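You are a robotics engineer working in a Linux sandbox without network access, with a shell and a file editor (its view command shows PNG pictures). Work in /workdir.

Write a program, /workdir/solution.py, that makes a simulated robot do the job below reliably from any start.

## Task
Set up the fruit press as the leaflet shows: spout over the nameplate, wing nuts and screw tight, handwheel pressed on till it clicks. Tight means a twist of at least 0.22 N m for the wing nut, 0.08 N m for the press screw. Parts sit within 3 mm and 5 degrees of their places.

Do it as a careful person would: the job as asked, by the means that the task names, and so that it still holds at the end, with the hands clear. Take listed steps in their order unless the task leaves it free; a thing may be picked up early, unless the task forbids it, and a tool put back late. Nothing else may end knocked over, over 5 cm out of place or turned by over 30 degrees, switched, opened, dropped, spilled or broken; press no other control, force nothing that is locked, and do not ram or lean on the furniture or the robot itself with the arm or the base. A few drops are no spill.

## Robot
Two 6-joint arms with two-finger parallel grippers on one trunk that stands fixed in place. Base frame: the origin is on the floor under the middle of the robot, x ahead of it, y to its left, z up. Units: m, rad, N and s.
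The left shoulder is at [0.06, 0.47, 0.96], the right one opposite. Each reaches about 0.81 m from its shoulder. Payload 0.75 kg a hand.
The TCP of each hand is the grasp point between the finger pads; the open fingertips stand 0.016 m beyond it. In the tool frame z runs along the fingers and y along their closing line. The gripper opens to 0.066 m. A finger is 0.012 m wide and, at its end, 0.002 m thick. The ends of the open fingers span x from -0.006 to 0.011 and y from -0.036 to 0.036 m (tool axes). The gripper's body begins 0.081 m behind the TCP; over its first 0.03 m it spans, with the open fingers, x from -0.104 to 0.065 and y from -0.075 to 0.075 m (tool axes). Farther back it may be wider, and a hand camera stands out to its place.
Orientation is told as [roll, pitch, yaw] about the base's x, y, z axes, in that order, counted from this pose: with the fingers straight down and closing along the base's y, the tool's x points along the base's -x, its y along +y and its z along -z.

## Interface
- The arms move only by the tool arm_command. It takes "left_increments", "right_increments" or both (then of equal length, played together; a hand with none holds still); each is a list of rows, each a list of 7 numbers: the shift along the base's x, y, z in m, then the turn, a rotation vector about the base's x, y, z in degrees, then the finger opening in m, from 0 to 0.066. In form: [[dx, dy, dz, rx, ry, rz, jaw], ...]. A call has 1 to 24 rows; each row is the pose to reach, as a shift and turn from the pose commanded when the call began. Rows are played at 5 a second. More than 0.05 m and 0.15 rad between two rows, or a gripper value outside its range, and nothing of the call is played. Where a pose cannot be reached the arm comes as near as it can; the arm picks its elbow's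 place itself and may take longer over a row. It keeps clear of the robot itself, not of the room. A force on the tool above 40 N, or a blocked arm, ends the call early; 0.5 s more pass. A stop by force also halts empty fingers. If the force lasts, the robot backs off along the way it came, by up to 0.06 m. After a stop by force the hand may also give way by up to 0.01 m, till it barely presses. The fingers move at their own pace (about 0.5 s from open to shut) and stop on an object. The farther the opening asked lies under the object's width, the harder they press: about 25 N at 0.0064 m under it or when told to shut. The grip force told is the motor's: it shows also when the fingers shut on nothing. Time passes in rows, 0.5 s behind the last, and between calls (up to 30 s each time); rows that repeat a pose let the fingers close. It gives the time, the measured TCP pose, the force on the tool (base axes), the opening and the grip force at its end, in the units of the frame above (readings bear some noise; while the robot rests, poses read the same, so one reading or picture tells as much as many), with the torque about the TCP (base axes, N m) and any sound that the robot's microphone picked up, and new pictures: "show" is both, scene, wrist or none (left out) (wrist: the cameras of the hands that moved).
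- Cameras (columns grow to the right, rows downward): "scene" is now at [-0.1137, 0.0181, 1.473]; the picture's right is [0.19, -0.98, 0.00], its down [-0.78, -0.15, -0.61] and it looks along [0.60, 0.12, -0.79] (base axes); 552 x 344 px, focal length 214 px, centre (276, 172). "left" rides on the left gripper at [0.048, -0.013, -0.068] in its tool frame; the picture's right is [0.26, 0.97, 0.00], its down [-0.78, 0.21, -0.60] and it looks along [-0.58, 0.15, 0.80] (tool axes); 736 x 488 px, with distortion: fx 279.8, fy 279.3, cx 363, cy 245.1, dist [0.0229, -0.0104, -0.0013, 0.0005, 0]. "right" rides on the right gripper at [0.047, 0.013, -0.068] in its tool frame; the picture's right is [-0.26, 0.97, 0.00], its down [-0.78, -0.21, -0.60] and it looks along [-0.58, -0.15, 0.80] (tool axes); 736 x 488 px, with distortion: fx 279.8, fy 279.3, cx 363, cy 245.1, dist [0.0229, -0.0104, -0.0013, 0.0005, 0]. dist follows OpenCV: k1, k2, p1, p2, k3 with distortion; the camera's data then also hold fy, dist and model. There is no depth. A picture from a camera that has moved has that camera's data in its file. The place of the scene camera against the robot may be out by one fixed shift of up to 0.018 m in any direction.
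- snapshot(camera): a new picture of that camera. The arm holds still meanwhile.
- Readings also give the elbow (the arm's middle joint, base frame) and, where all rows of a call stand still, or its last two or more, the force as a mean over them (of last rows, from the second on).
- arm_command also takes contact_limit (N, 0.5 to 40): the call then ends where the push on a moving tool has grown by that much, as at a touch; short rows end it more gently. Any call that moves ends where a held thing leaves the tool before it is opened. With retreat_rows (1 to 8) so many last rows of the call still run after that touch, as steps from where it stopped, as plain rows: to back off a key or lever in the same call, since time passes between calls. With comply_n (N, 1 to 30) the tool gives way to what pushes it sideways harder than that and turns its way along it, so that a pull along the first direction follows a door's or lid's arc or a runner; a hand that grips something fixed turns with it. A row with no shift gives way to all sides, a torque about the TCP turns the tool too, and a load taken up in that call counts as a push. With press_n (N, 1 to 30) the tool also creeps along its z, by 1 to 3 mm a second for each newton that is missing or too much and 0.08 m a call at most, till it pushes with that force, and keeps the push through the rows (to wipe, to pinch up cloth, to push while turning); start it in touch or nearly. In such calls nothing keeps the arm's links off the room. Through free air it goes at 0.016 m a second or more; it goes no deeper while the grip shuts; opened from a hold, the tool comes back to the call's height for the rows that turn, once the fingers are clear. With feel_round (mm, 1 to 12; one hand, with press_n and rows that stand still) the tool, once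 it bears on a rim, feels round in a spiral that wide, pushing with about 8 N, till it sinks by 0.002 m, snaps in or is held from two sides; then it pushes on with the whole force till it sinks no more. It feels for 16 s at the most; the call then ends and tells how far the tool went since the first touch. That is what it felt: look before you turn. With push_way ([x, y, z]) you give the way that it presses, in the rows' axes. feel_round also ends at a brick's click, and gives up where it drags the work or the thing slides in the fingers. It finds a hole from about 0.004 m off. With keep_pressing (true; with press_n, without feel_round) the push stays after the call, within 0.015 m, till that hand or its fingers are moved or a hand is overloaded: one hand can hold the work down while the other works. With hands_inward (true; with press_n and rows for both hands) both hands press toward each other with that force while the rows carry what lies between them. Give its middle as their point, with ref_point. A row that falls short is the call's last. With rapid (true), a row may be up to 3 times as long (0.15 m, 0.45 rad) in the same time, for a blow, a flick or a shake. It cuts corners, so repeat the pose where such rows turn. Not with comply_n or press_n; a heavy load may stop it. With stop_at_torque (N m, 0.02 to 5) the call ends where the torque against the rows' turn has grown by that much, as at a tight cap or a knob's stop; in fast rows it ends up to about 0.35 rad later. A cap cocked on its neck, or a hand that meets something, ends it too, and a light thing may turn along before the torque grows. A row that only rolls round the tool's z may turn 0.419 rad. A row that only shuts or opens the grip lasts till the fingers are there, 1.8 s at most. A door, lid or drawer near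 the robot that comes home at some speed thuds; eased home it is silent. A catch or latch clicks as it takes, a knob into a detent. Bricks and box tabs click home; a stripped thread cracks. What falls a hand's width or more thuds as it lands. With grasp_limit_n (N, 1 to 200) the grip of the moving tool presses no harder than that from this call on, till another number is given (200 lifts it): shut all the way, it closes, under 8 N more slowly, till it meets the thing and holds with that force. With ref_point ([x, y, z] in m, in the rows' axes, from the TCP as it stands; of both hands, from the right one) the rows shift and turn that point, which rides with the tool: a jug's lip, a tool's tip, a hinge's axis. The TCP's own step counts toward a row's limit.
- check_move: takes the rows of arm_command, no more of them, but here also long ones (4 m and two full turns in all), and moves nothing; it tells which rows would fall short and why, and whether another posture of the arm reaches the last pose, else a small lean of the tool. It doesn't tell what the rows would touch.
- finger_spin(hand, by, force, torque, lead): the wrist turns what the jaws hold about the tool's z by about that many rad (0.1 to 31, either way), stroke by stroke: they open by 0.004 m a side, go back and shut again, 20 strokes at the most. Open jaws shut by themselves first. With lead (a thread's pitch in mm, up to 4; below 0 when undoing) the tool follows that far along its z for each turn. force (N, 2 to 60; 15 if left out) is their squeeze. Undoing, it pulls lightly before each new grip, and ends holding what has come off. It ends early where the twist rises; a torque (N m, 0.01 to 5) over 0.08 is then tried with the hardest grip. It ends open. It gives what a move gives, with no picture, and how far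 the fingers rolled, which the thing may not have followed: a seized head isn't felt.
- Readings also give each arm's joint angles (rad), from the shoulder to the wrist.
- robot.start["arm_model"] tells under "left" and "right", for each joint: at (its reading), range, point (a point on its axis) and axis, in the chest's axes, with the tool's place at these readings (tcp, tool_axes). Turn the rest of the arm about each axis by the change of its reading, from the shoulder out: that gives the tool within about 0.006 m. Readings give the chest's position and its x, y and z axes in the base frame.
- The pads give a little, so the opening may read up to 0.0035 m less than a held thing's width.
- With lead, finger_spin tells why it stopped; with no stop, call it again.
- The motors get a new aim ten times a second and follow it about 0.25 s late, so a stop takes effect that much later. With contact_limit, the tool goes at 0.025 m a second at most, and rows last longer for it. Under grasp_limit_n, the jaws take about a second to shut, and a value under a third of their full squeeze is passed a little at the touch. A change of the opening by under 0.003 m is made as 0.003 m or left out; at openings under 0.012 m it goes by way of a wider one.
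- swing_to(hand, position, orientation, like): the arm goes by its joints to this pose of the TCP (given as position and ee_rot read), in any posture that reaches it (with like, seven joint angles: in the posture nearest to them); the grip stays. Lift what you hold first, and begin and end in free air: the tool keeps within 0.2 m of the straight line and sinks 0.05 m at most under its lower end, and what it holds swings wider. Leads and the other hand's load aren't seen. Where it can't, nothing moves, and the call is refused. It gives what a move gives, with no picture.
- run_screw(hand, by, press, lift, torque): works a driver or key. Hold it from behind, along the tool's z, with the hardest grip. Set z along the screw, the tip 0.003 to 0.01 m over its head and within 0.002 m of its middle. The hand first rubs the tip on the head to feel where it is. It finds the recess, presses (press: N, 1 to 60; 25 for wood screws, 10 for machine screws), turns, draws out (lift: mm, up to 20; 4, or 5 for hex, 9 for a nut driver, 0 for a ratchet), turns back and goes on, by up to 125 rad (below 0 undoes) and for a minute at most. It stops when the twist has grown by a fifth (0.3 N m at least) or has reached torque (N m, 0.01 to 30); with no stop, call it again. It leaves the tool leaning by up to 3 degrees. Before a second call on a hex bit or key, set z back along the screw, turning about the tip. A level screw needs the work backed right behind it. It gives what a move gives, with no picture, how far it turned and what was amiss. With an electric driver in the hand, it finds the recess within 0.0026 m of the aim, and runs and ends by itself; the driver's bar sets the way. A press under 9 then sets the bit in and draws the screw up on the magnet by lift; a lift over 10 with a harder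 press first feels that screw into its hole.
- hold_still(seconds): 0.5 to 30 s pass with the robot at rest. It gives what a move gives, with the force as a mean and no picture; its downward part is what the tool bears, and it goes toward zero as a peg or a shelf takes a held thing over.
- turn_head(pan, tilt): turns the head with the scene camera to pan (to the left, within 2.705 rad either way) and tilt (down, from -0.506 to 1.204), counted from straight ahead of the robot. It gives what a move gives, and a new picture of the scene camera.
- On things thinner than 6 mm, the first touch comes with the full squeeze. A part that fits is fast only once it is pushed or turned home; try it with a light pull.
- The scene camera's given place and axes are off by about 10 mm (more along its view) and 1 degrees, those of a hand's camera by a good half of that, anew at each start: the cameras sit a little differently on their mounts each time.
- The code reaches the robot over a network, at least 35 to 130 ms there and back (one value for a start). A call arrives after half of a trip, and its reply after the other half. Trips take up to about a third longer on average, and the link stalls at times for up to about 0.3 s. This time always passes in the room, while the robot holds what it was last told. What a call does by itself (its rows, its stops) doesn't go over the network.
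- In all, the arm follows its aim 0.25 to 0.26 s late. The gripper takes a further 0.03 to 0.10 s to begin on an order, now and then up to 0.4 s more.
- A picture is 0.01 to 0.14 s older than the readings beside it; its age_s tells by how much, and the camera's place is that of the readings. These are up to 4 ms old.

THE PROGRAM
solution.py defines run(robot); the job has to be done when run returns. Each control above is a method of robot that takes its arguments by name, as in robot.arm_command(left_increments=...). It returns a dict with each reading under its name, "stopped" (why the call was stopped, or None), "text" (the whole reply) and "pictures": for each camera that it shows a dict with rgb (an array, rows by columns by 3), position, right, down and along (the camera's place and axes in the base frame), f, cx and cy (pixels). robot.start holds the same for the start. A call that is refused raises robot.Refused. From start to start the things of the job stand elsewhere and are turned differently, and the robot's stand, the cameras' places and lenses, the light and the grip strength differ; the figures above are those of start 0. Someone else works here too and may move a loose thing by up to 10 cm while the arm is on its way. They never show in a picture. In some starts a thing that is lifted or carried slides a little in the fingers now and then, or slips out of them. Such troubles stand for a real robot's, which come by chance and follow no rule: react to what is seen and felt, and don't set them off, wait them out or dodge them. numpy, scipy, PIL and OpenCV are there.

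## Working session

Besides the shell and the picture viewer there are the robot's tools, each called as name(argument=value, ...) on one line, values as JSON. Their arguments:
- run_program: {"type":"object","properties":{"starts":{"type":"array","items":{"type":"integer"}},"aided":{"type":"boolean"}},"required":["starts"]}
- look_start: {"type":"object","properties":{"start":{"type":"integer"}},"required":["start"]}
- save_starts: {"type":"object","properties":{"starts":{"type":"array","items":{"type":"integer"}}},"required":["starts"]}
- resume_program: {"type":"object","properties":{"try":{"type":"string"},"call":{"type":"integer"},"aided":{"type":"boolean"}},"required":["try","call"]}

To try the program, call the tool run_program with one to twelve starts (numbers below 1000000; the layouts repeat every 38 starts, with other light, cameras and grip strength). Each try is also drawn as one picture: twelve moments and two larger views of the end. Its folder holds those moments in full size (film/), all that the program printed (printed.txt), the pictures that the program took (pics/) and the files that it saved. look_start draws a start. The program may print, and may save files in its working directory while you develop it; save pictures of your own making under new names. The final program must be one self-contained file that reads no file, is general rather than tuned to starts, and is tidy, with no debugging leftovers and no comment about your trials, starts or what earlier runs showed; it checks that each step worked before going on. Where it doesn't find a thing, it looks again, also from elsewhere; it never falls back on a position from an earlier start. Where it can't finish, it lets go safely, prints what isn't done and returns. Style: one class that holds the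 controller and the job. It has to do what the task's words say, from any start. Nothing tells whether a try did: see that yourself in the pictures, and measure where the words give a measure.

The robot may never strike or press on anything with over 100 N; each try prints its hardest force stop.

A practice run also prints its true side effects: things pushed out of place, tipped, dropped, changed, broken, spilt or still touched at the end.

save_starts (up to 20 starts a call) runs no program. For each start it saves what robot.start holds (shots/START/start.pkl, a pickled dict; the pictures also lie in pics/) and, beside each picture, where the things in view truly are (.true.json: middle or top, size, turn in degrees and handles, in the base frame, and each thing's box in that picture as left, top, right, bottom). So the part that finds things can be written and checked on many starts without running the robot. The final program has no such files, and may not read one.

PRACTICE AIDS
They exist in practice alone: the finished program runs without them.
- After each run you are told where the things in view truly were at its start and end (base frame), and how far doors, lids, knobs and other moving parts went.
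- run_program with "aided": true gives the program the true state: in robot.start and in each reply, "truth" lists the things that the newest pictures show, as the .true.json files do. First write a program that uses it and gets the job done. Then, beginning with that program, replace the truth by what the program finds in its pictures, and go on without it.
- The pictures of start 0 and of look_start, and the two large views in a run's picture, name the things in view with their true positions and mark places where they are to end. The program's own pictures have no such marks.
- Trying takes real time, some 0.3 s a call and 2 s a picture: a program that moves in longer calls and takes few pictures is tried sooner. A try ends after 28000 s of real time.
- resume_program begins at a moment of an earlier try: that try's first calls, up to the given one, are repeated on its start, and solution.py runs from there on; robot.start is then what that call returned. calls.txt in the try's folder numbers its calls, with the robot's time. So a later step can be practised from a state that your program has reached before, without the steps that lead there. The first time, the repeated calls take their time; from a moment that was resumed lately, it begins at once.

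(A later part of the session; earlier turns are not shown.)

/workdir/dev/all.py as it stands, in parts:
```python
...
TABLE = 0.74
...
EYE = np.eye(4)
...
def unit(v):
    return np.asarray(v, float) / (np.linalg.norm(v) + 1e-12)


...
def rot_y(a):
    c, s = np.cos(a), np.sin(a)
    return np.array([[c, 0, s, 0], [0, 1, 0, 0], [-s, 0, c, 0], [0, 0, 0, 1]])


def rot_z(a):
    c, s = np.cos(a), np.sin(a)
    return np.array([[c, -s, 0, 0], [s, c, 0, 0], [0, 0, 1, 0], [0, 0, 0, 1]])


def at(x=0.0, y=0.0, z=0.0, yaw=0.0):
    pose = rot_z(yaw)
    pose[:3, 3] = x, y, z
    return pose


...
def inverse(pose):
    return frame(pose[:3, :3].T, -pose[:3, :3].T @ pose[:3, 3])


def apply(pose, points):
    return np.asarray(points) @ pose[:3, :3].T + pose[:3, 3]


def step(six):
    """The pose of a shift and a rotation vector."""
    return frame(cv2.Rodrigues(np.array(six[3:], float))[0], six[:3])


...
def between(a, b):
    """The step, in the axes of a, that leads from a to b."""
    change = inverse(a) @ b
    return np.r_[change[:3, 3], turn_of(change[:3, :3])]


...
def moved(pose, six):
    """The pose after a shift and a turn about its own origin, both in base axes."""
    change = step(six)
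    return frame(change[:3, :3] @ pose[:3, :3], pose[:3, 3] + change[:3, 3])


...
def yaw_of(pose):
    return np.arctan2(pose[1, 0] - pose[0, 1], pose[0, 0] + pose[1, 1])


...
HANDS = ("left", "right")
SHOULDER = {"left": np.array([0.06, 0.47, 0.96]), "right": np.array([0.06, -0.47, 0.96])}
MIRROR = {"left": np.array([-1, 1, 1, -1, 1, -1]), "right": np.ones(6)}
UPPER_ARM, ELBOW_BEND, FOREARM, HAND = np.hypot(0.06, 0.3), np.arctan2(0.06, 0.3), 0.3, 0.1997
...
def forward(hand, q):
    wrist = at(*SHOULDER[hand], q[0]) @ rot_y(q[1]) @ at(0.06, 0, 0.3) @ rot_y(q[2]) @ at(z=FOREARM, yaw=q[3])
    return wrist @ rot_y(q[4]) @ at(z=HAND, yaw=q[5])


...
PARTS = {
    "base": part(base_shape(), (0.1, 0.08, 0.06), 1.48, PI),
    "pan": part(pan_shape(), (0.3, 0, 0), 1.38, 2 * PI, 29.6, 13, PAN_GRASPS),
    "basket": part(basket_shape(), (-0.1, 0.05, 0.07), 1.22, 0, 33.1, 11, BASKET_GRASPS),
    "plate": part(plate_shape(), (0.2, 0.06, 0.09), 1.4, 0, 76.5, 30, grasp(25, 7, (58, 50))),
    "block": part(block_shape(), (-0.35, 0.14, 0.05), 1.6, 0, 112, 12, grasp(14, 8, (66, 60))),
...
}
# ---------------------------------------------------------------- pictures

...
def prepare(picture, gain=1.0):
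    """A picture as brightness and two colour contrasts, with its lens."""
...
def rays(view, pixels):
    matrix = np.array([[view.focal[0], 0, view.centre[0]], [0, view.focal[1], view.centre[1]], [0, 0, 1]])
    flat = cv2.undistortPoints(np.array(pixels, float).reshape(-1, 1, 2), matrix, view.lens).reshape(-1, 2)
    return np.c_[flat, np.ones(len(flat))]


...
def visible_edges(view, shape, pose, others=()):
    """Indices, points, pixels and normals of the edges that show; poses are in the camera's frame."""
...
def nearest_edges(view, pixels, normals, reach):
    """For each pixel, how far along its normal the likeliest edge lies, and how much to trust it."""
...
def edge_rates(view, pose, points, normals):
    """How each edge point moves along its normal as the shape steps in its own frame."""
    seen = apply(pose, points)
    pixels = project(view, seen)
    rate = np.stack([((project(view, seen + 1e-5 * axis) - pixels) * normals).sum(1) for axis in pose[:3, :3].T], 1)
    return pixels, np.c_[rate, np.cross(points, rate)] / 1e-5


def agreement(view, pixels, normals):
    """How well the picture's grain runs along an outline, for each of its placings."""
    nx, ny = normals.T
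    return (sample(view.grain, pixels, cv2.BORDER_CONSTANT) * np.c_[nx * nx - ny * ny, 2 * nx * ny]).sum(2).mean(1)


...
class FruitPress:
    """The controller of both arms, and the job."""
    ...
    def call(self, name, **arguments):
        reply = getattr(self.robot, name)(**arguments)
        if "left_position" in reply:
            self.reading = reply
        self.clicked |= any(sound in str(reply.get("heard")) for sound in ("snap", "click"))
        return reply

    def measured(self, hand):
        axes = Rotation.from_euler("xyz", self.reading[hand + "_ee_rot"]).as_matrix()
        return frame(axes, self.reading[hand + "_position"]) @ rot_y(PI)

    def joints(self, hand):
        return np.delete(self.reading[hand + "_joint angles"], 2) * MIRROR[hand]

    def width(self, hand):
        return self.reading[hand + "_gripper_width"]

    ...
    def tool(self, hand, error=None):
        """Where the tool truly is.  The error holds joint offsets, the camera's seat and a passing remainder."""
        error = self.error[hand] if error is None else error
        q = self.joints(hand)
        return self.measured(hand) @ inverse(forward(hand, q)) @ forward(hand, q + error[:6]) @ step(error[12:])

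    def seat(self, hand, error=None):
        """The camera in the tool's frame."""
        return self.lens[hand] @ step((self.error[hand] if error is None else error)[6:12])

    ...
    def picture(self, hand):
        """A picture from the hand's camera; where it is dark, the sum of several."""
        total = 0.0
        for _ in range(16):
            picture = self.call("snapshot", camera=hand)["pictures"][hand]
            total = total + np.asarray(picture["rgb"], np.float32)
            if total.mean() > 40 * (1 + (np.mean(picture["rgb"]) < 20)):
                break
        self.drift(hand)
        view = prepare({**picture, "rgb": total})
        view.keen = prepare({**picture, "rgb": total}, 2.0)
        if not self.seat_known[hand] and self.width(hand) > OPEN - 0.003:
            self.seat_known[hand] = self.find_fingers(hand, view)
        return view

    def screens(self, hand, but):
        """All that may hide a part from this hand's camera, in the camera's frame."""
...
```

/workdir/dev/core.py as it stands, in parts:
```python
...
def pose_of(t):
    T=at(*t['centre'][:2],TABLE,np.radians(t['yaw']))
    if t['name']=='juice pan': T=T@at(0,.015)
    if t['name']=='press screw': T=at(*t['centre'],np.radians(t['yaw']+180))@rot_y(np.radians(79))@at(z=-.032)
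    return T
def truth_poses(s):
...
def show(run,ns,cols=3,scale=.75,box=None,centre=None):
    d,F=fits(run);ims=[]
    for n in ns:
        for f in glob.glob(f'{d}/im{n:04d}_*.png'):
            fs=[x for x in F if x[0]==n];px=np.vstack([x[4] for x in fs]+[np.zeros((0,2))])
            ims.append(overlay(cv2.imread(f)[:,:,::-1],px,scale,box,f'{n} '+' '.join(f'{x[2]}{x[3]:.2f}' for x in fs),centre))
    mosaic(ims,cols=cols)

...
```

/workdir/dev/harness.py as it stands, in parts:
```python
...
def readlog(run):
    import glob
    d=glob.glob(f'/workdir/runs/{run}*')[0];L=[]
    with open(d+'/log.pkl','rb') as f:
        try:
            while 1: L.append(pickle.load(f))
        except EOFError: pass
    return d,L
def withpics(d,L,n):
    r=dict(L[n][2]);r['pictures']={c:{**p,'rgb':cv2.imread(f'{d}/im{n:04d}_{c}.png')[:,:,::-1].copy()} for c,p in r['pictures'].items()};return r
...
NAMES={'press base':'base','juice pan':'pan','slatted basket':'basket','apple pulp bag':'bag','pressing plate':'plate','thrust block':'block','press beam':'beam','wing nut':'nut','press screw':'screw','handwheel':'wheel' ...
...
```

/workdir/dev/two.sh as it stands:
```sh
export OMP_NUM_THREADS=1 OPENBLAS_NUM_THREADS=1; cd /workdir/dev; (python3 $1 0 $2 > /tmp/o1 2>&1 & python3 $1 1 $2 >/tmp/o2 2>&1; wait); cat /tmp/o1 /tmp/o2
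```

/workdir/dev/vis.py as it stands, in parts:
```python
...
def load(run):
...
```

View /workdir/dev/v.png

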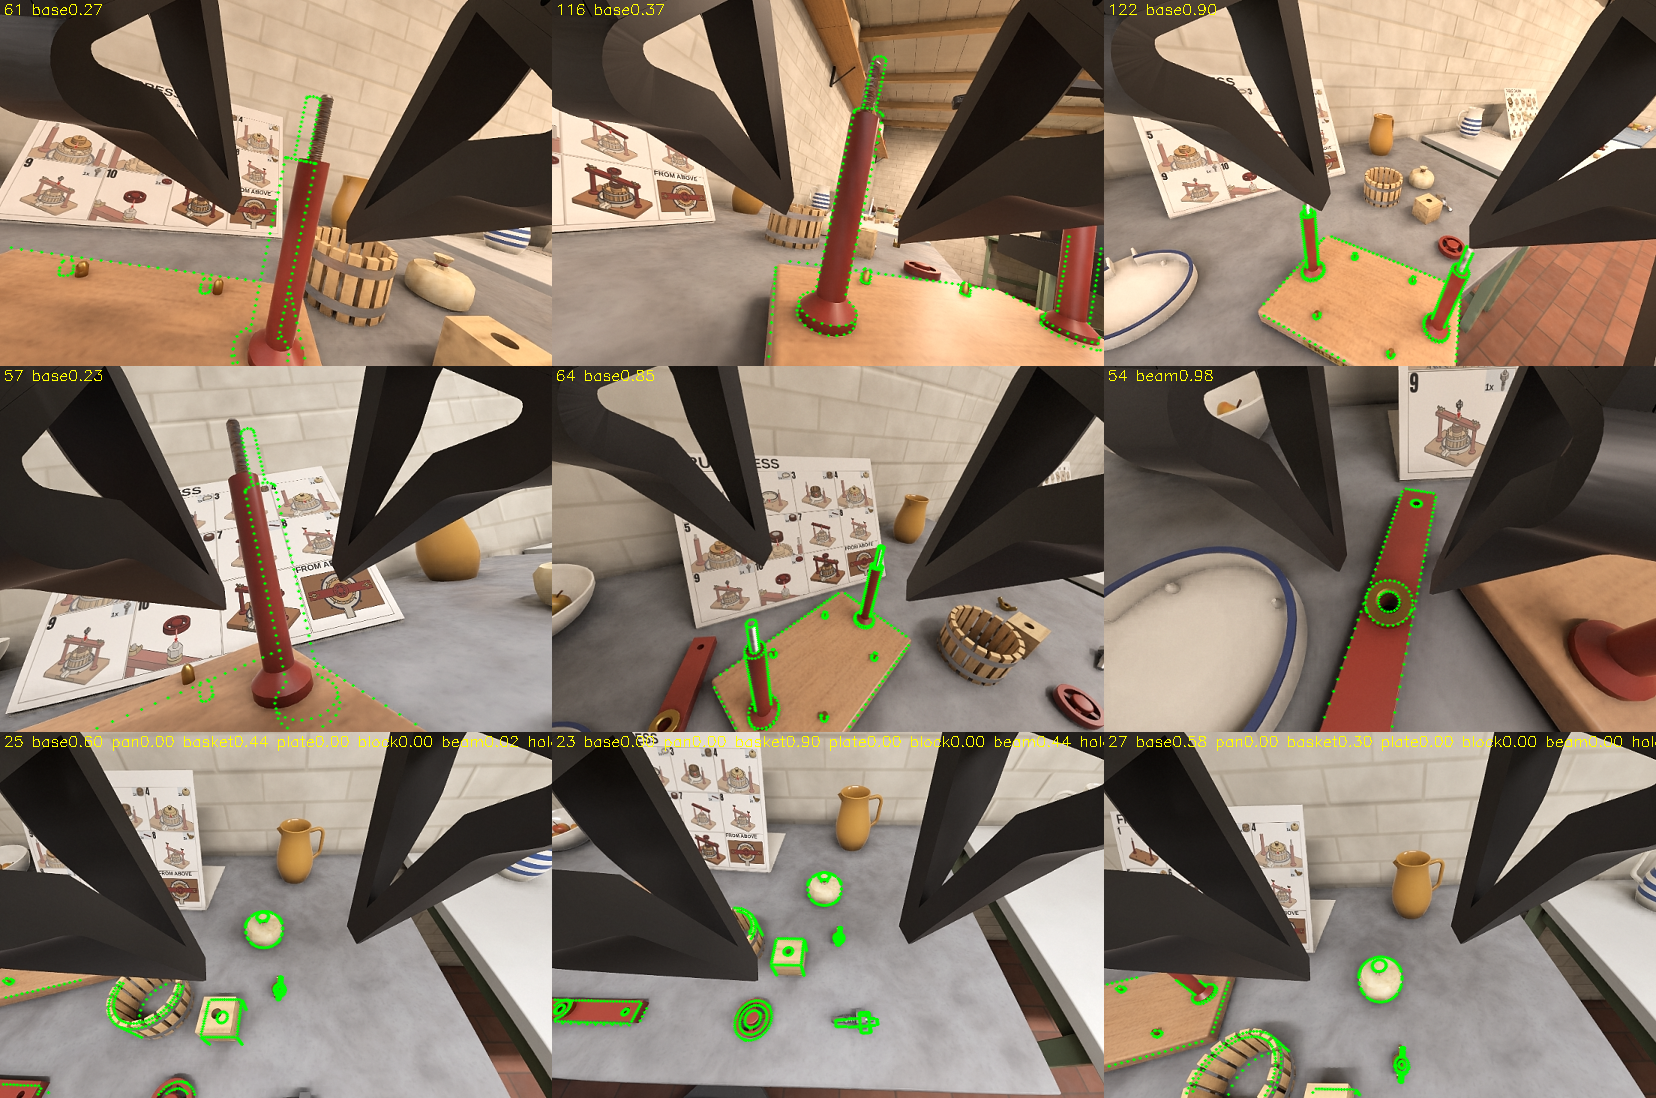

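```bash
cd /workdir/dev; sed -n 50,125p ../runs/038_start154/dev.txt | cut -c1-150; python3 -c "
from core import *
show('038_start154',[16,17,18,19,20,21,22,23],3,.75)
for n,p in truth_poses(154).items(): print(n,p[:3,3],np.degrees(yaw_of(p)))
s=pickle.load(open('/workdir/runs/038_start154/state_partsf.pkl','rb'))
for n,p in s['where'].items(): print(n,p[:3,3],np.degrees(yaw_of(p)))
print(s['error'])
"
```

```text
12 search left bag 1.31 [0.326 0.407]
12 search left wheel 0.0 
12 search left nut2 0.0 
12 search left screw 0.63 [0.386 0.208]
14 sight left base 0.84 301 0.8 True [-0.3 -0.5  0.1]
14 sight left pan 0.85 254 1.0 True [0.2 0.4 0.1]
14 search left holder 0.82 [0.779 0.434]
14 search left bag 1.13 [0.799 0.455]
14 search left wheel 0.0 
14 search left nut2 0.74 [0.777 0.413]
14 search left screw 0.35 [0.594 0.656]
17 sight right base 0.81 255 2.5 True [14.8 -3.  -3.3]
17 sight right basket 0.85 176 1.3 True [0.8 0.2 1. ]
17 sight right block 0.95 67 1.8 True [-0.3 -0.9  0.3]
17 sight right beam 0.94 123 0.8 True [-0.2  0.3  0.4]
17 sight right nut1 0.88 92 0.5 True [0.1 0.  0.1]
17 search right holder 1.89 [ 0.379 -0.326]
17 search right bag 1.43 [ 0.561 -0.388]
17 search right wheel 0.61 [ 0.29  -0.277]
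17 search right nut2 1.66 [ 0.434 -0.416]
17 search right screw 0.22 [ 0.383 -0.217]
19 sight right base 0.22 413 2.0 False [0. 0. 0.]
19 sight right pan 0.4 75 1.4 False [0. 0. 0.]
19 sight right basket 0.33 88 0.5 False [0. 0. 0.]
19 sight right nut2 0.17 82 0.8 False [0. 0. 0.]
19 search right bag 1.7 [ 0.564 -0.38 ]
19 search right wheel 0.76 [ 0.71  -0.181]
19 search right screw 0.18 [ 0.643 -0.027]
21 sight right base 0.84 262 2.9 True [ 0.4 -2.4 -0.7]
21 sight right basket 0.86 128 1.5 True [ 1.1 -0.2  0.2]
21 sight right block 0.98 61 0.6 True [-0.2 -0.3  0.1]
21 sight right beam 0.94 213 0.9 True [ 0.1 -0.4 -0.4]
21 sight right holder 1.0 103 0.8 True [ 0.2  0.1 -0. ]
21 sight right nut1 0.88 43 0.2 True [0. 0. 0.]
21 sight right nut2 0.96 92 0.7 True [-0.1  0.1 -0. ]
21 search right wheel 1.87 [ 0.284 -0.281]
21 search right screw 1.45 [ 0.278 -0.408]
23 sight right basket 0.9 51 1.5 True [ 1.5 -0.1  1. ]
23 sight right beam 0.44 134 2.1 False [0. 0. 0.]
23 sight right holder 0.58 106 2.3 False [0. 0. 0.]
23 sight right bag 0.97 101 3.4 True [ 0.6 -3.8 -0.7]
23 sight right wheel 0.28 128 0.7 False [0. 0. 0.]
23 sight right nut2 0.37 100 0.2 False [0. 0. 0.]
23 sight right screw 0.49 134 1.4 False [0. 0. 0.]
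25 sight right base 0.6 30 2.0 False [0. 0. 0.]
25 sight right basket 0.44 102 1.3 False [0. 0. 0.]
25 sight right beam 0.02 15 0.1 False [0. 0. 0.]
25 sight right holder 0.36 106 1.5 False [0. 0. 0.]
25 sight right bag 0.96 105 3.1 True [ 3.2  2.4 -0.9]
25 sight right wheel 0.28 32 0.7 False [0. 0. 0.]
25 sight right nut2 0.32 99 0.5 False [0. 0. 0.]
27 sight right base 0.58 115 1.9 False [0. 0. 0.]
27 sight right basket 0.3 104 1.1 False [0. 0. 0.]
27 sight right holder 0.2 24 0.4 False [0. 0. 0.]
27 sight right bag 0.91 103 4.1 True [ 2.9  3.7 -0.8]
27 sight right nut2 0.33 112 1.9 False [0. 0. 0.]
27 MARK partsf 47.6 []
27 TOW [-157.     3.2    0.2    0.1   -0.2  -20. ]
27 PLAN beam left [0.53 0.22] 1.1 lean 0.0 drawback 0.0 1.9 s
30 sight left beam 0.92 148 2.2 True [-1.2 -1.2  2. ]
32 sight left beam 0.95 147 1.3 True [-0.3 -0.4  0.2]
33 settle True 1 [ 1.  -0.2  9.6 -0.3 -0.1 -0.1] -> [ 1.4 -0.6  1.2 -0.3 -0.1 -0. ]
37 descend 4 [-0.2  0.3  0.1 -0.   0.  -0.1] [0.  0.8 0.9]
37 settle True 0 [-0.2  0.3  0.1 -0.   0.  -0.1] -> [-0.2  0.3  0.1 -0.   0.  -0.1]
40 hold beam 0.9 144 [ 0.5 -0.1 -0.2 -0.4 -1.   0. ] w 0.032
42 hold beam 0.93 144 [ 0.1  0.  -0.1  0.1 -0.   0. ] w 0.032
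45 descend 3 [-0.7 -0.7  0.6  0.1  0.2  0.1] [-5.3  3.4 -1.2]
50 descend 5 [ 0.2 -0.2 10.1 -0.  -0.  -0. ] [ 0.4 -0.5 10.4]
54 sight left beam 0.98 147 1.4 True [-0.1  0.3 -1.4]
57 sight right base 0.23 162 2.8 False [0. 0. 0.]
57 TROUBLE draw the base within reach the base is not where it was
64 sight left base 0.85 411 1.0 True [-0.  -0.1  0.3]
64 TOW [-157.     3.3    0.2    0.1   -0.3  -20. ]
67 sight right base 0.23 161 2.8 False [0. 0. 0.]
67 TROUBLE draw the base within reach the base is not where it was
74 sight left base 0.86 413 1.1 True [ 0.3 -0.2  0. ]
base [0.519 0.024 0.74 ] 106.0
pan [0.5221 0.3435 0.74  ] 165.0
basket [ 0.424 -0.214  0.74 ] 32.0
bag [ 0.58  -0.381  0.74 ] -79.0
plate [0.329 0.408 0.74 ] 174.0
block [0.334 0.309 0.74 ] -134.0
beam [0.301 0.027 0.74 ] -89.0
nut1 [0.342 0.211 0.74 ] 28.0
nut2 [ 0.453 -0.412  0.74 ] -7.0
screw [ 0.2955 -0.4066  0.7449] -89.00000000000003
wheel [ 0.296 -0.279  0.74 ] 5.0
holder [ 0.396 -0.325  0.74 ] -90.0
base [0.512  0.0218 0.7398] 105.83781898788898
pan [0.5167 0.341  0.7394] 164.61592472588958
basket [ 0.4155 -0.216   0.7405] -0.6434181495903154
plate [0.325  0.4065 0.7403] 5.40440767216999
block [0.3292 0.3081 0.7401] 3.0705530142126065
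nut1 [0.3367 0.2094 0.7403] 27.130583923255564
beam [0.2944 0.0261 0.7399] 90.11588123301789
holder [ 0.3865 -0.3264  0.74  ] -0.3314174820151391
nut2 [ 0.4424 -0.4141  0.74  ] -6.7484422130621855
bag [ 0.572  -0.3798  0.7397] -1.7243386925567652
wheel [ 0.2876 -0.2801  0.74  ] -0.06514552250086446
screw [ 0.2853 -0.4097  0.7447] -88.86349238980864
{'left': array([-0.024 , -0.0064,  0.0121,  0.0387, -0.0092,  0.0147,  0.0002, -0.0023, -0.0019, -0.0092,  0.0069, -0.0032,  0.0006, -0.0004,  0.0001,  0.0013, -0.0014, -0.0012]), 'right': array([ 0.0219, -0.023 ,  0.0267,  0.0022, -0.031 ,  0.007 ,  0.0005,  0.0021,  0.003 , -0.007 ,  0.0019, -0.0064,  0.0018, -0.0017, -0.001 ,  0.0053,  0.0023,  0.0007])}
```

View /workdir/dev/v.png

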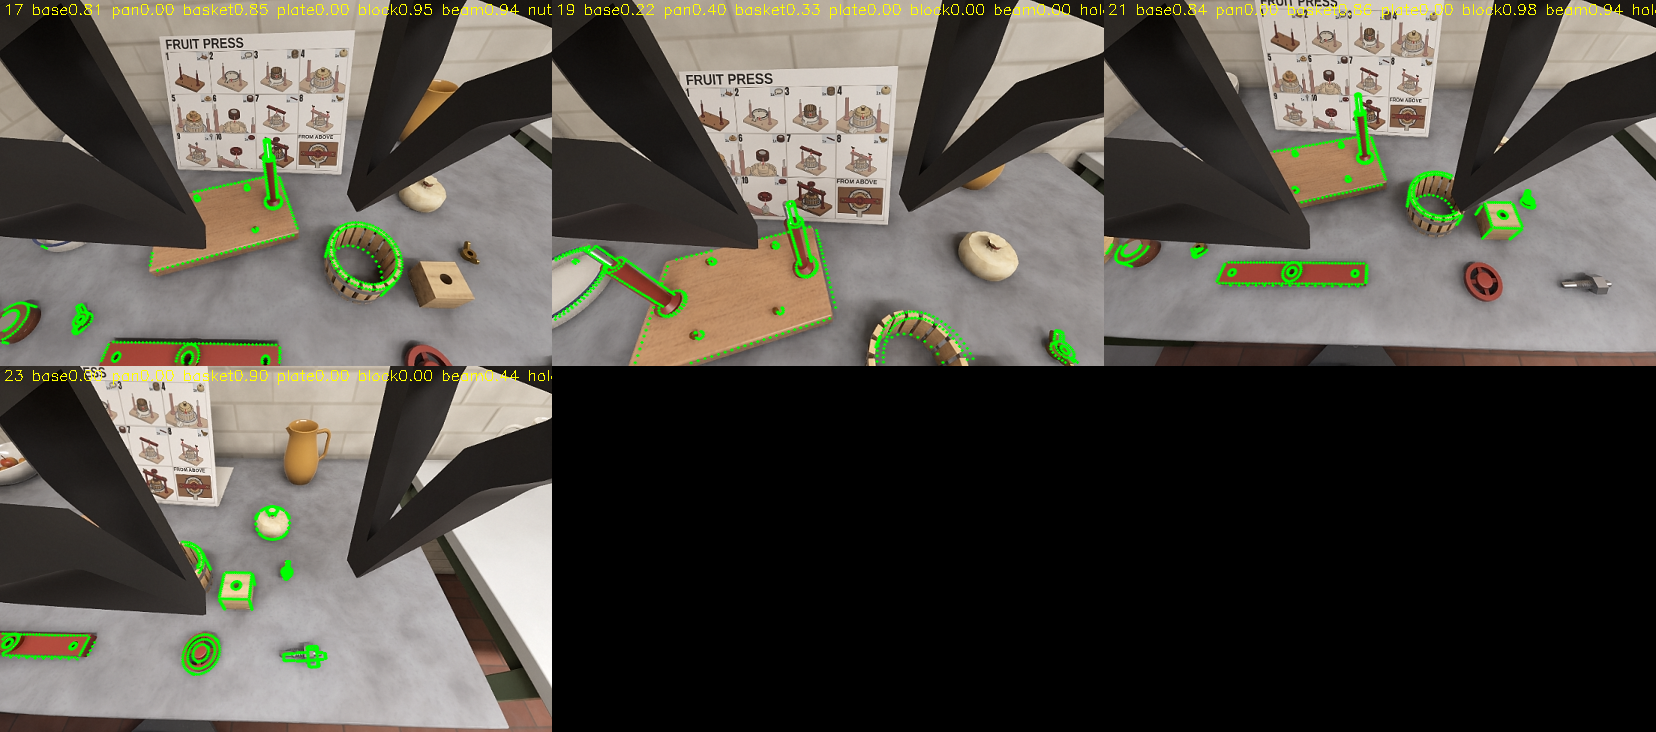

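```bash
cd /workdir/dev; cat > t16.py <<'EOF'
# true camera poses from the logged truth, for a study of the arm's error
import sys; sys.path.insert(0,'/workdir/dev')
from core import *
os.chdir('/tmp')
for S in eval(sys.argv[2])[int(sys.argv[1])::2]:
    run=f'038_start{S}';d,L=readlog(run);st=withpics(d,L,0);s=FruitPress(Record(start=st));out=[]
    state=pickle.load(open(f'{d}/state_partsf.pkl','rb'));s.error={h:state['error'][h].copy() for h in HANDS}
    for n,(name,kw,r) in enumerate(L):
        if 'left_position' in r: s.reading=r
        if name!='snapshot' or n>330: continue
        hand=kw['camera'];view=prepare(withpics(d,L,n)['pictures'][hand]);P={}
        for t in r.get('truth') or []:
            k=NAMES.get(t['name'])
            if k in('base','pan','plate','block','beam','holder','wheel','basket') and t['tilt']<1 and abs(t['centre'][2]-TABLE-PARTS[k].height/2)<.004: P[k]=pose_of(t)
        if not P: continue
        s.where=P;cam=s.tool(hand)@s.seat(hand);cam0=cam.copy();fing=s.screens(hand,None)[:1]
        def edges(cam):
            back=inverse(cam);o=[]
            for k,p in P.items():
                _,pts,px,nr=visible_edges(view,PARTS[k].shape,back@p,fing+[(PARTS[j].shape,back@P[j]) for j in P if j!=k]);o.append((apply(p,pts),px,nr))
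            return [np.vstack(x) for x in zip(*o)]
        pts,px,nr=edges(cam)
        if len(px)<200: continue
        best=None
        for trial in range(3):
            cam=cam0.copy();pts,px,nr=edges(cam)
            if trial:
                R=20 if trial==1 else 45
                sh=np.mgrid[-R:R+1:2,-R:R+1:2].reshape(2,-1).T;m=agreement(view,px[::3]+sh[:,None],nr[::3]);a,b=rays(view,[px.mean(0),px.mean(0)+sh[m.argmax()]]);cam=cam@inverse(step(np.r_[0,0,0,np.cross(unit(a),unit(b))]))
            for reach in(12,10,8,6,5,4,3,3,2,2):
                pts,px,nr=edges(cam)
                if len(px)<100: break
                gap,tr=nearest_edges(view,px,nr,reach);tg=px+gap[:,None]*nr
                for w in(.5,.3,.25):
                    px,rt=edge_rates(view,EYE,apply(inverse(cam),pts),nr);miss=((tg-px)*nr).sum(1);W=tr/(1+(miss/(w*reach))**2)**2;H=(rt.T*W)@rt+np.diag([1e4]*3+[1e3]*3)
                    cam=cam@inverse(step(np.linalg.solve(H,(rt.T*W)@miss)))
            sc=np.mean(tr*(abs(miss)<1.2))
            if best is None or sc>best[0]: best=(sc,cam,H,len(px))
            if sc>.75: break
        out.append(dict(n=n,hand=hand,score=best[0],cam=best[1],H=best[2],count=best[3],q=s.joints(hand),meas=s.measured(hand),lens=s.lens[hand],prev=[np.delete(x[2][hand+'_joint angles'],2)*MIRROR[hand] for x in L[:n] if hand+'_joint angles' in x[2]][-40:],w=s.width(hand)))
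    pickle.dump(out,open(f'/tmp/cal{S}.pkl','wb'));print(S,len(out),sum(o['score']>.6 for o in out),flush=True)
EOF
time sh two.sh t16.py "[152,154,156,157,158,159,160,161,162,163,164,165]"
```

```text
152 32 32
156 63 63
158 41 39
160 44 38
162 78 72
164 109 109
154 20 20
157 57 56
159 68 66
161 42 42
163 89 82
165 46 44
real	1m23.012s
user	2m35.037s
sys	0m0.748s
```

```bash
cd /workdir/dev; cat > t17.py <<'EOF'
import sys; sys.path.insert(0,'/workdir/dev')
from core import *
from scipy.optimize import least_squares
def torque(hand,q):
    # rough gravity torque of each joint
    def U(q):
        a=at(*SHOULDER[hand],q[0])@rot_y(q[1]);e=a@at(.06,0,.3);w=e@rot_y(q[2])@at(z=.3);t=forward(hand,q)
        return 9.8*(1.0*e[2,3]+1.0*w[2,3]+.8*(t@at(z=-.1))[2,3])
    return np.array([(U(q+1e-4*e)-U(q))/1e-4 for e in np.eye(6)])
def lastdir(o,play=.004):
    s=np.zeros(6);p=o['prev']+[o['q']]
    for a,b in zip(p,p[1:]): s=np.clip(s+(b-a)/play,-1,1)
    return s
for S in [152,154,156,157,158,159,160,161,162,163,164,165]:
  O=pickle.load(open(f'/tmp/cal{S}.pkl','rb'))
  for hand in HANDS:
    D=[o for o in O if o['hand']==hand and o['score']>.65]
    seen=[];E=[]
    for o in D:
        if all(np.abs(o['q']-q).max()>.05 for q in seen): seen.append(o['q']);E.append(o)
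    D=E
    if len(D)<7: continue
    for o in D:
        o['tq']=torque(hand,o['q']);o['dir']=lastdir(o);C=np.linalg.inv(o['H'])*4+np.diag([.001]*3+[.003]*3)**2;o['L']=np.linalg.cholesky(np.linalg.inv(C)).T
    line=f'{S} {hand[0]} n={len(D)}'
    for mode in range(4):
        def res(x,raw=False):
            R=[]
            for o in D:
                dq=x[:6]+(mode&1)*x[12:18]*o['tq']+(mode>>1)*x[18:24]*o['dir']
                T=o['meas']@inverse(forward(hand,o['q']))@forward(hand,o['q']+dq)@o['lens']@step(x[6:12])
                e=between(o['cam'],T);R.append(e if raw else o['L']@e)
            return np.array(R) if raw else np.r_[np.ravel(R),x/np.r_[[.03]*6,[.005]*3,[.01]*3,[.01]*6,[.01]*6]]
        x=least_squares(res,np.zeros(24)).x;R=res(x,True)
        line+=f' | {np.sqrt((R[:,:3]**2).mean())*1e3:.1f}mm {np.degrees(np.sqrt((R[:,3:]**2).mean())):.2f}'
    print(line,'sag',np.round(x[12:18]*1e3,1),'play',np.round(np.degrees(x[18:24]),2))
EOF
python3 t17.py
```

```text
152 l n=12 | 1.5mm 0.23 | 1.5mm 0.24 | 1.5mm 0.23 | 1.5mm 0.24 sag [-0.  -0.4  1.5 -1.8 -2.  -0. ] play [ 0.09 -0.05 -0.   -0.01 -0.13  0.09]
152 r n=12 | 2.2mm 0.24 | 2.2mm 0.23 | 2.1mm 0.23 | 2.1mm 0.22 sag [-0.   0.2  3.5 10.2 -5.  -0. ] play [ 0.04 -0.02 -0.02  0.01  0.1  -0.02]
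154 l n=10 | 1.0mm 0.35 | 1.0mm 0.34 | 1.0mm 0.33 | 1.0mm 0.32 sag [ 0.  -0.4 -1.6  2.2  3.8  0. ] play [-0.06  0.06  0.08  0.13  0.03 -0.08]
156 l n=30 | 1.0mm 0.14 | 0.9mm 0.14 | 1.0mm 0.14 | 0.9mm 0.14 sag [-0.   0.3 -0.2  1.8  1.9  0. ] play [-0.01  0.02  0.02  0.01 -0.    0.02]
156 r n=10 | 1.7mm 0.20 | 1.6mm 0.19 | 1.6mm 0.17 | 1.5mm 0.17 sag [ 0.   0.3 -0.9 -1.   1.6  0. ] play [-0.05 -0.15 -0.16 -0.15  0.11 -0.08]
157 l n=25 | 1.9mm 0.34 | 1.9mm 0.34 | 1.9mm 0.32 | 1.9mm 0.32 sag [  0.   -0.4   0.6  -2.5 -11.7   0. ] play [ 0.03  0.01 -0.02 -0.11 -0.02  0.06]
157 r n=17 | 1.0mm 0.17 | 1.0mm 0.17 | 1.0mm 0.17 | 1.0mm 0.16 sag [-0.  -0.   0.8  4.8 -5.4  0. ] play [-0.   -0.03  0.01 -0.04  0.    0.02]
158 l n=17 | 1.2mm 0.19 | 1.1mm 0.18 | 1.0mm 0.18 | 1.0mm 0.18 sag [-0.   0.1  0.8  8.2  7.2  0. ] play [-0.07 -0.03  0.04  0.03 -0.04 -0.05]
158 r n=18 | 1.3mm 0.19 | 1.3mm 0.19 | 1.2mm 0.20 | 1.2mm 0.20 sag [-0.   0.1  0.2 -3.   2.1  0. ] play [ 0.05  0.   -0.04 -0.02 -0.01  0.01]
159 l n=13 | 2.8mm 0.36 | 2.8mm 0.36 | 2.8mm 0.36 | 2.8mm 0.36 sag [-0.  -0.1  1.1  0.6 -5.5  0. ] play [-0.05 -0.    0.02  0.06 -0.01 -0.01]
159 r n=29 | 1.5mm 0.24 | 1.4mm 0.24 | 1.4mm 0.25 | 1.4mm 0.25 sag [ 0.  -0.4  1.5 -0.1  7.1  0. ] play [ 0.02 -0.03 -0.05  0.06 -0.04  0.09]
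160 l n=13 | 2.6mm 0.33 | 2.5mm 0.33 | 2.6mm 0.32 | 2.5mm 0.33 sag [ 0.   0.9  0.8  2.2 -9.9  0. ] play [0.01 0.02 0.01 0.07 0.13 0.04]
160 r n=22 | 1.4mm 0.38 | 1.4mm 0.37 | 1.4mm 0.38 | 1.4mm 0.36 sag [-0.   0.4  1.5  6.5 -8.1  0. ] play [-0.05  0.02  0.04 -0.05  0.01  0.01]
161 l n=18 | 1.6mm 0.33 | 1.6mm 0.32 | 1.6mm 0.32 | 1.6mm 0.31 sag [-0.   0.7  0.7 -0.  13.9 -0. ] play [-0.06  0.07  0.01 -0.03 -0.01 -0.08]
161 r n=21 | 1.3mm 0.17 | 1.3mm 0.17 | 1.3mm 0.16 | 1.2mm 0.16 sag [-0.  -0.3 -1.1 -5.3  6.7  0. ] play [-0.05 -0.03 -0.01 -0.04 -0.04 -0.06]
162 l n=22 | 1.4mm 0.25 | 1.4mm 0.25 | 1.4mm 0.24 | 1.4mm 0.24 sag [ 0.   0.4  0.2 -6.1  2.6  0. ] play [-0.04  0.04  0.02 -0.05 -0.05 -0.04]
162 r n=14 | 1.8mm 0.20 | 1.8mm 0.20 | 1.8mm 0.21 | 1.8mm 0.21 sag [-0.   0.1 -2.5  0.4  2.4 -0. ] play [-0.04 -0.04 -0.06 -0.1  -0.01 -0.04]
163 l n=11 | 1.8mm 0.41 | 1.8mm 0.41 | 1.8mm 0.41 | 1.8mm 0.41 sag [-0.   0.3 -1.8  7.2  1.  -0. ] play [-0.04  0.01 -0.01  0.04  0.02  0.05]
163 r n=21 | 2.2mm 0.30 | 2.1mm 0.29 | 2.2mm 0.30 | 2.1mm 0.29 sag [ -0.   -0.1   2.8 -13.8  -4.7  -0. ] play [ 0.03  0.04  0.01 -0.06 -0.02  0.01]
164 l n=16 | 1.7mm 0.30 | 1.7mm 0.29 | 1.7mm 0.29 | 1.7mm 0.28 sag [ 0.  -0.  -1.1  5.5  0.6 -0. ] play [-0.04 -0.02  0.01 -0.02  0.06  0.08]
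164 r n=18 | 1.0mm 0.12 | 1.0mm 0.10 | 1.0mm 0.11 | 1.0mm 0.10 sag [ 0.  -0.2  1.5  7.7  2.5  0. ] play [-0.03  0.    0.05  0.01 -0.04 -0.  ]
165 l n=21 | 1.0mm 0.20 | 1.0mm 0.18 | 1.0mm 0.19 | 1.0mm 0.17 sag [ 0.  -0.1  0.9  8.1  8.1  0. ] play [ 0.   -0.01  0.   -0.01  0.02 -0.02]
165 r n=19 | 1.1mm 0.16 | 1.1mm 0.14 | 1.1mm 0.16 | 1.1mm 0.14 sag [ 0.   0.5  0.1  1.1 -9.4 -0. ] play [-0.04  0.02  0.02  0.01  0.03 -0.02]
```

```bash
cd /workdir/dev; cat > t18.py <<'EOF'
import sys; sys.path.insert(0,'/workdir/dev')
from core import *
from scipy.optimize import least_squares
def fk(hand,q,g):
    g=g.reshape(6,6)
    return at(*SHOULDER[hand])@step(g[0])@rot_z(q[0])@step(g[1])@rot_y(q[1])@at(.06,0,.3)@step(g[2])@rot_y(q[2])@step(g[3])@at(z=.3,yaw=q[3])@step(g[4])@rot_y(q[4])@step(g[5])@at(z=HAND,yaw=q[5])
names=['none','gain','sin','base','geom','tool','sin2','world']
tot={k:[] for k in names}
for S in [152,154,156,157,158,159,160,161,162,163,164,165][int(sys.argv[1])::2]:
  O=pickle.load(open(f'/tmp/cal{S}.pkl','rb'))
  for hand in HANDS:
    D=[o for o in O if o['hand']==hand and o['score']>.7]
    seen=[];E=[]
    for o in D:
        if all(np.abs(o['q']-q).max()>.05 for q in seen): seen.append(o['q']);E.append(o)
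    D=E
    if len(D)<10: continue
    for o in D:
        C=np.linalg.inv(o['H'])*4+np.diag([.0007]*3+[.002]*3)**2;o['L']=np.linalg.cholesky(np.linalg.inv(C)).T
    line=f'{S} {hand[0]} n={len(D)}'
    for mode in names:
        sd={'none':[],'gain':[.01]*6,'sin':[.015]*12,'sin2':[.01]*12,'base':[.005]*3+[.01]*3,'geom':([.002]*3+[.005]*3)*6,'tool':[.01]*3+[.02]*3,'world':[.02]*18}[mode]
        def res(x,raw=False):
            R=[];y=x[12:]
            for o in D:
                q=o['q'];dq=x[:6]+0;g=np.zeros(36)
                if mode=='gain': dq+=y*q
                if mode=='sin': dq+=y[:6]*np.sin(q)+y[6:]*np.cos(q)
                if mode=='sin2': dq+=y[:6]*np.sin(2*q)+y[6:]*np.cos(2*q)
                if mode=='base': g[:6]=y
                if mode=='geom': g=y
                T=o['meas']@inverse(forward(hand,q))@fk(hand,q+dq,g)
                if mode=='tool': T=moved(T,y)
                if mode=='world': T=moved(T,y.reshape(6,3)@(T[:3,3]-[.4,0,.9]))
                T=T@o['lens']@step(x[6:12])
                e=between(o['cam'],T);R.append(e if raw else o['L']@e)
            return np.array(R) if raw else np.r_[np.ravel(R),x/np.r_[[.03]*6,[.005]*3,[.01]*3,sd]]
        f=least_squares(res,np.zeros(12+len(sd)),max_nfev=4);x=f.x;R=res(x,True)
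        J=f.jac*np.r_[[.03]*6,[.005]*3,[.01]*3,sd];ev=2*f.cost+np.linalg.slogdet(J.T@J)[1]
        line+=f' | {mode} {np.sqrt((R[:,:3]**2).mean())*1e3:.1f} {np.degrees(np.sqrt((R[:,3:]**2).mean())):.2f} {ev:.0f}'
    print(line,flush=True)
EOF
sh two.sh t18.py
```

```text
152 l n=12 | none 1.5 0.24 198 | gain 1.6 0.25 184 | sin 1.6 0.25 197 | base 1.2 0.20 148 | geom 0.9 0.17 158 | tool 1.2 0.19 147 | sin2 1.6 0.26 207 | world 1.2 0.19 176
152 r n=12 | none 2.2 0.24 192 | gain 2.2 0.22 156 | sin 2.2 0.22 162 | base 1.9 0.22 126 | geom 1.8 0.21 141 | tool 1.9 0.21 139 | sin2 2.2 0.23 181 | world 2.1 0.23 158
156 l n=29 | none 1.0 0.14 192 | gain 0.9 0.14 216 | sin 0.9 0.14 234 | base 0.9 0.13 198 | geom 0.8 0.13 218 | tool 0.9 0.13 209 | sin2 0.9 0.14 240 | world 0.8 0.13 235
158 l n=16 | none 1.2 0.18 220 | gain 1.0 0.17 194 | sin 0.8 0.15 194 | base 0.6 0.14 136 | geom 0.5 0.11 146 | tool 0.7 0.14 168 | sin2 0.7 0.12 181 | world 0.8 0.12 187
158 r n=18 | none 1.3 0.20 283 | gain 1.1 0.20 276 | sin 1.1 0.19 279 | base 0.7 0.14 159 | geom 0.7 0.13 182 | tool 0.7 0.14 170 | sin2 1.0 0.19 277 | world 0.7 0.14 213
160 l n=12 | none 2.7 0.34 293 | gain 2.6 0.34 287 | sin 2.6 0.33 292 | base 2.2 0.31 218 | geom 2.0 0.30 231 | tool 2.2 0.32 228 | sin2 2.6 0.34 295 | world 2.0 0.29 244
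160 r n=19 | none 1.3 0.26 242 | gain 1.2 0.24 242 | sin 1.2 0.23 250 | base 1.1 0.22 197 | geom 1.0 0.21 214 | tool 1.2 0.23 220 | sin2 1.2 0.23 257 | world 1.0 0.17 224
162 l n=22 | none 1.4 0.25 294 | gain 1.4 0.24 305 | sin 1.4 0.24 319 | base 1.1 0.21 253 | geom 1.0 0.21 269 | tool 1.3 0.22 283 | sin2 1.4 0.24 320 | world 1.1 0.21 288
162 r n=14 | none 1.8 0.20 131 | gain 1.8 0.21 150 | sin 1.7 0.20 163 | base 1.8 0.21 129 | geom 1.7 0.20 142 | tool 1.7 0.21 140 | sin2 1.6 0.20 163 | world 1.4 0.18 152
164 l n=16 | none 1.7 0.30 207 | gain 1.6 0.28 221 | sin 1.6 0.28 230 | base 1.3 0.28 176 | geom 1.2 0.27 188 | tool 1.4 0.29 185 | sin2 1.6 0.29 237 | world 1.2 0.28 208
164 r n=18 | none 1.1 0.12 159 | gain 0.9 0.10 159 | sin 0.9 0.10 169 | base 0.6 0.08 127 | geom 0.5 0.08 146 | tool 0.7 0.10 141 | sin2 0.9 0.10 184 | world 0.5 0.07 167
154 l n=10 | none 1.2 0.36 227 | gain 1.2 0.33 205 | sin 1.1 0.32 205 | base 0.7 0.23 144 | geom 0.8 0.23 144 | tool 0.9 0.23 151 | sin2 1.1 0.32 206 | world 0.7 0.22 169
157 l n=23 | none 2.0 0.37 480 | gain 1.6 0.36 391 | sin 1.6 0.35 402 | base 1.2 0.33 284 | geom 1.2 0.32 299 | tool 1.3 0.33 307 | sin2 1.7 0.35 427 | world 1.4 0.33 336
157 r n=17 | none 1.0 0.18 166 | gain 0.9 0.17 171 | sin 0.9 0.16 182 | base 0.8 0.17 155 | geom 0.6 0.14 164 | tool 0.7 0.16 165 | sin2 0.9 0.16 191 | world 0.7 0.16 182
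159 l n=13 | none 2.8 0.37 153 | gain 2.7 0.36 158 | sin 2.6 0.35 166 | base 2.5 0.34 139 | geom 2.5 0.34 148 | tool 2.6 0.35 153 | sin2 2.6 0.36 171 | world 2.5 0.34 170
159 r n=28 | none 1.5 0.25 505 | gain 1.2 0.24 406 | sin 1.2 0.23 391 | base 0.9 0.21 223 | geom 0.8 0.20 243 | tool 0.9 0.22 237 | sin2 1.3 0.24 414 | world 0.9 0.21 273
161 l n=18 | none 1.7 0.34 328 | gain 1.6 0.33 329 | sin 1.5 0.32 319 | base 1.1 0.22 188 | geom 1.0 0.19 203 | tool 1.4 0.23 243 | sin2 1.5 0.32 319 | world 1.2 0.25 249
161 r n=21 | none 1.3 0.17 217 | gain 1.2 0.18 218 | sin 1.2 0.17 232 | base 0.9 0.16 162 | geom 0.9 0.16 184 | tool 0.9 0.16 171 | sin2 1.2 0.17 238 | world 1.0 0.16 219
163 l n=11 | none 1.8 0.42 228 | gain 1.6 0.41 230 | sin 1.6 0.38 223 | base 1.4 0.40 204 | geom 1.5 0.36 198 | tool 1.5 0.41 210 | sin2 1.6 0.38 228 | world 1.5 0.28 196
163 r n=21 | none 2.2 0.30 551 | gain 2.0 0.28 450 | sin 1.9 0.28 449 | base 1.5 0.25 232 | geom 1.5 0.24 261 | tool 1.5 0.24 236 | sin2 2.0 0.30 499 | world 1.4 0.23 348
165 l n=19 | none 1.0 0.21 185 | gain 1.0 0.19 191 | sin 1.0 0.19 202 | base 1.1 0.20 183 | geom 1.0 0.19 200 | tool 1.0 0.19 190 | sin2 1.0 0.19 214 | world 1.1 0.19 216
165 r n=19 | none 1.1 0.16 196 | gain 1.0 0.15 198 | sin 1.0 0.14 206 | base 0.7 0.16 156 | geom 0.7 0.14 176 | tool 0.7 0.15 163 | sin2 1.0 0.14 212 | world 0.8 0.13 193
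```

```bash
cd /workdir/dev; python3 - <<'EOF'
s=open('t18.py').read()
s=s.replace("names=['none','gain','sin','base','geom','tool','sin2','world']","names=['base','shift','b+len','b+gain','b+sag','b+play']")
s=s.replace("sd={'none':[],","sd={'shift':[.006]*3,'b+len':[.006]*3+[.01]*3+[.003]*3,'b+gain':[.006]*3+[.01]*3+[.005]*6,'b+sag':[.006]*3+[.01]*3+[.005]*6,'b+play':[.006]*3+[.01]*3+[.002]*6,")
s=s.replace("if mode=='base': g[:6]=y","""if mode[0]=='b': g[:6]=y[:6]
                if mode=='shift': g[:3]=y
                if mode=='b+len': g[[14,20,32]]=y[6:]
                if mode=='b+gain': dq+=y[6:]*q
                if mode=='b+sag': dq+=y[6:]*o['tq']
                if mode=='b+play': dq+=y[6:]*o['dir']""")
s=s.replace("        C=np.linalg","        o['tq']=torque(hand,o['q']);o['dir']=lastdir(o);C=np.linalg")
t=open('t17.py').read();s=s.replace("names=[",t[t.index('def torque'):t.index('for S in')]+"names=[",1)
s=s.replace("{ev:.0f}'","{ev:.0f}'+(str(mm(x[12:])) if mode=='base' else '')")
open('t19.py','w').write(s)
EOF
sh two.sh t19.py | sort
```

```text
152 l n=12 | base 1.2 0.20 148[-5.5 -0.  -2.2  0.   0.  -0.1] | shift 1.2 0.20 141 | b+len 1.1 0.20 149 | b+gain 1.2 0.20 159 | b+sag 1.3 0.20 157 | b+play 1.2 0.20 160
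152 r n=12 | base 1.9 0.22 126[ 5.1  3.   1.5 -0.1 -0.2  0.1] | shift 1.9 0.22 128 | b+len 1.8 0.21 127 | b+gain 1.9 0.21 136 | b+sag 1.9 0.22 135 | b+play 1.9 0.21 138
154 l n=10 | base 0.7 0.23 144[ 1.3 -1.2  2.4 -0.1 -0.9 -0.1] | shift 1.2 0.37 220 | b+len 0.8 0.23 145 | b+gain 0.7 0.22 146 | b+sag 0.7 0.23 149 | b+play 0.7 0.23 155
156 l n=29 | base 0.9 0.13 198[ 0.8  0.9 -1.  -0.1  0.   0.1] | shift 0.9 0.14 196 | b+len 0.9 0.13 203 | b+gain 0.9 0.13 216 | b+sag 0.9 0.13 212 | b+play 0.9 0.13 217
157 l n=23 | base 1.2 0.33 284[-3.8  2.7  0.7 -0.2  0.3  0.1] | shift 1.5 0.36 338 | b+len 1.2 0.33 290 | b+gain 1.2 0.32 287 | b+sag 1.2 0.33 293 | b+play 1.2 0.32 296
157 r n=17 | base 0.8 0.17 155[ 3.6  0.   0.6 -0.1 -0.   0. ] | shift 0.8 0.17 152 | b+len 0.7 0.16 159 | b+gain 0.7 0.15 160 | b+sag 0.7 0.16 161 | b+play 0.7 0.16 168
158 l n=16 | base 0.6 0.14 136[ 2.  -1.9 -0.5  0.1 -0.4 -0.1] | shift 0.9 0.19 188 | b+len 0.6 0.14 143 | b+gain 0.5 0.12 145 | b+sag 0.6 0.12 141 | b+play 0.6 0.13 151
158 r n=18 | base 0.7 0.14 159[-6.5 -0.9 -0.4  0.2  0.3 -0.1] | shift 0.9 0.18 181 | b+len 0.7 0.14 164 | b+gain 0.7 0.13 170 | b+sag 0.7 0.14 169 | b+play 0.7 0.14 175
159 l n=13 | base 2.5 0.34 139[-0.4 -2.5  2.6  0.4  0.  -0.1] | shift 2.7 0.36 146 | b+len 2.5 0.34 144 | b+gain 2.5 0.33 148 | b+sag 2.5 0.34 148 | b+play 2.5 0.34 153
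159 r n=28 | base 0.9 0.21 223[-7.2  1.2 -1.  -0.1  0.3  0.1] | shift 0.9 0.24 228 | b+len 0.8 0.21 228 | b+gain 0.8 0.19 222 | b+sag 0.8 0.21 231 | b+play 0.8 0.21 241
160 l n=12 | base 2.2 0.31 218[ 5.8  2.7  0.7 -0.5 -0.2  0. ] | shift 2.2 0.33 225 | b+len 2.1 0.31 222 | b+gain 2.2 0.32 226 | b+sag 2.2 0.32 225 | b+play 2.1 0.31 231
160 r n=19 | base 1.1 0.22 197[-0.4  2.3 -2.7 -0.1  0.5  0.1] | shift 1.2 0.25 222 | b+len 1.1 0.22 204 | b+gain 1.0 0.20 207 | b+sag 1.1 0.21 208 | b+play 1.1 0.22 212
161 l n=18 | base 1.1 0.22 188[ 1.1 -2.5  0.8  0.4  1.  -0.1] | shift 1.6 0.34 319 | b+len 1.1 0.22 195 | b+gain 1.1 0.21 196 | b+sag 1.1 0.22 198 | b+play 1.0 0.22 203
161 r n=21 | base 0.9 0.16 162[-5.3  0.2 -2.6  0.2  0.1  0. ] | shift 0.9 0.16 162 | b+len 0.9 0.16 167 | b+gain 0.9 0.15 171 | b+sag 0.9 0.16 173 | b+play 0.8 0.15 172
162 l n=22 | base 1.1 0.21 253[ 1.6  1.7 -0.5  0.1  0.5  0.1] | shift 1.3 0.24 281 | b+len 1.1 0.21 256 | b+gain 1.1 0.22 262 | b+sag 1.1 0.22 259 | b+play 1.1 0.21 268
162 r n=14 | base 1.8 0.21 129[-1.8  0.5  0.7 -0.1  0.4  0.1] | shift 1.8 0.21 138 | b+len 1.8 0.21 134 | b+gain 1.8 0.21 141 | b+sag 1.8 0.21 138 | b+play 1.7 0.21 142
163 l n=11 | base 1.4 0.40 204[-5.9  3.1  0.8 -0.3 -0.2  0.1] | shift 1.5 0.41 201 | b+len 1.4 0.40 208 | b+gain 1.4 0.40 209 | b+sag 1.4 0.40 208 | b+play 1.4 0.39 214
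163 r n=21 | base 1.5 0.25 232[-10.3  -0.4  -3.4  -0.   -0.1  -0.1] | shift 1.5 0.25 226 | b+len 1.5 0.25 236 | b+gain 1.5 0.25 247 | b+sag 1.5 0.26 242 | b+play 1.5 0.26 243
164 l n=16 | base 1.3 0.28 176[ 0.1  3.9 -1.7 -0.2 -0.4  0.2] | shift 1.3 0.29 183 | b+len 1.2 0.28 181 | b+gain 1.2 0.27 182 | b+sag 1.2 0.28 183 | b+play 1.2 0.27 185
164 r n=18 | base 0.6 0.08 127[ 1.5  2.6  0.6 -0.3 -0.1  0.1] | shift 0.8 0.12 143 | b+len 0.5 0.08 133 | b+gain 0.6 0.07 141 | b+sag 0.6 0.07 138 | b+play 0.6 0.08 143
165 l n=19 | base 1.1 0.20 183[-0.2 -1.2  0.3  0.2 -0.1 -0. ] | shift 1.0 0.21 188 | b+len 1.1 0.20 188 | b+gain 1.1 0.19 192 | b+sag 1.1 0.18 188 | b+play 1.1 0.19 198
165 r n=19 | base 0.7 0.16 156[ 5.  -0.5 -0.9  0.1  0.   0. ] | shift 0.7 0.16 152 | b+len 0.7 0.15 163 | b+gain 0.7 0.14 165 | b+sag 0.7 0.15 165 | b+play 0.7 0.15 172
```

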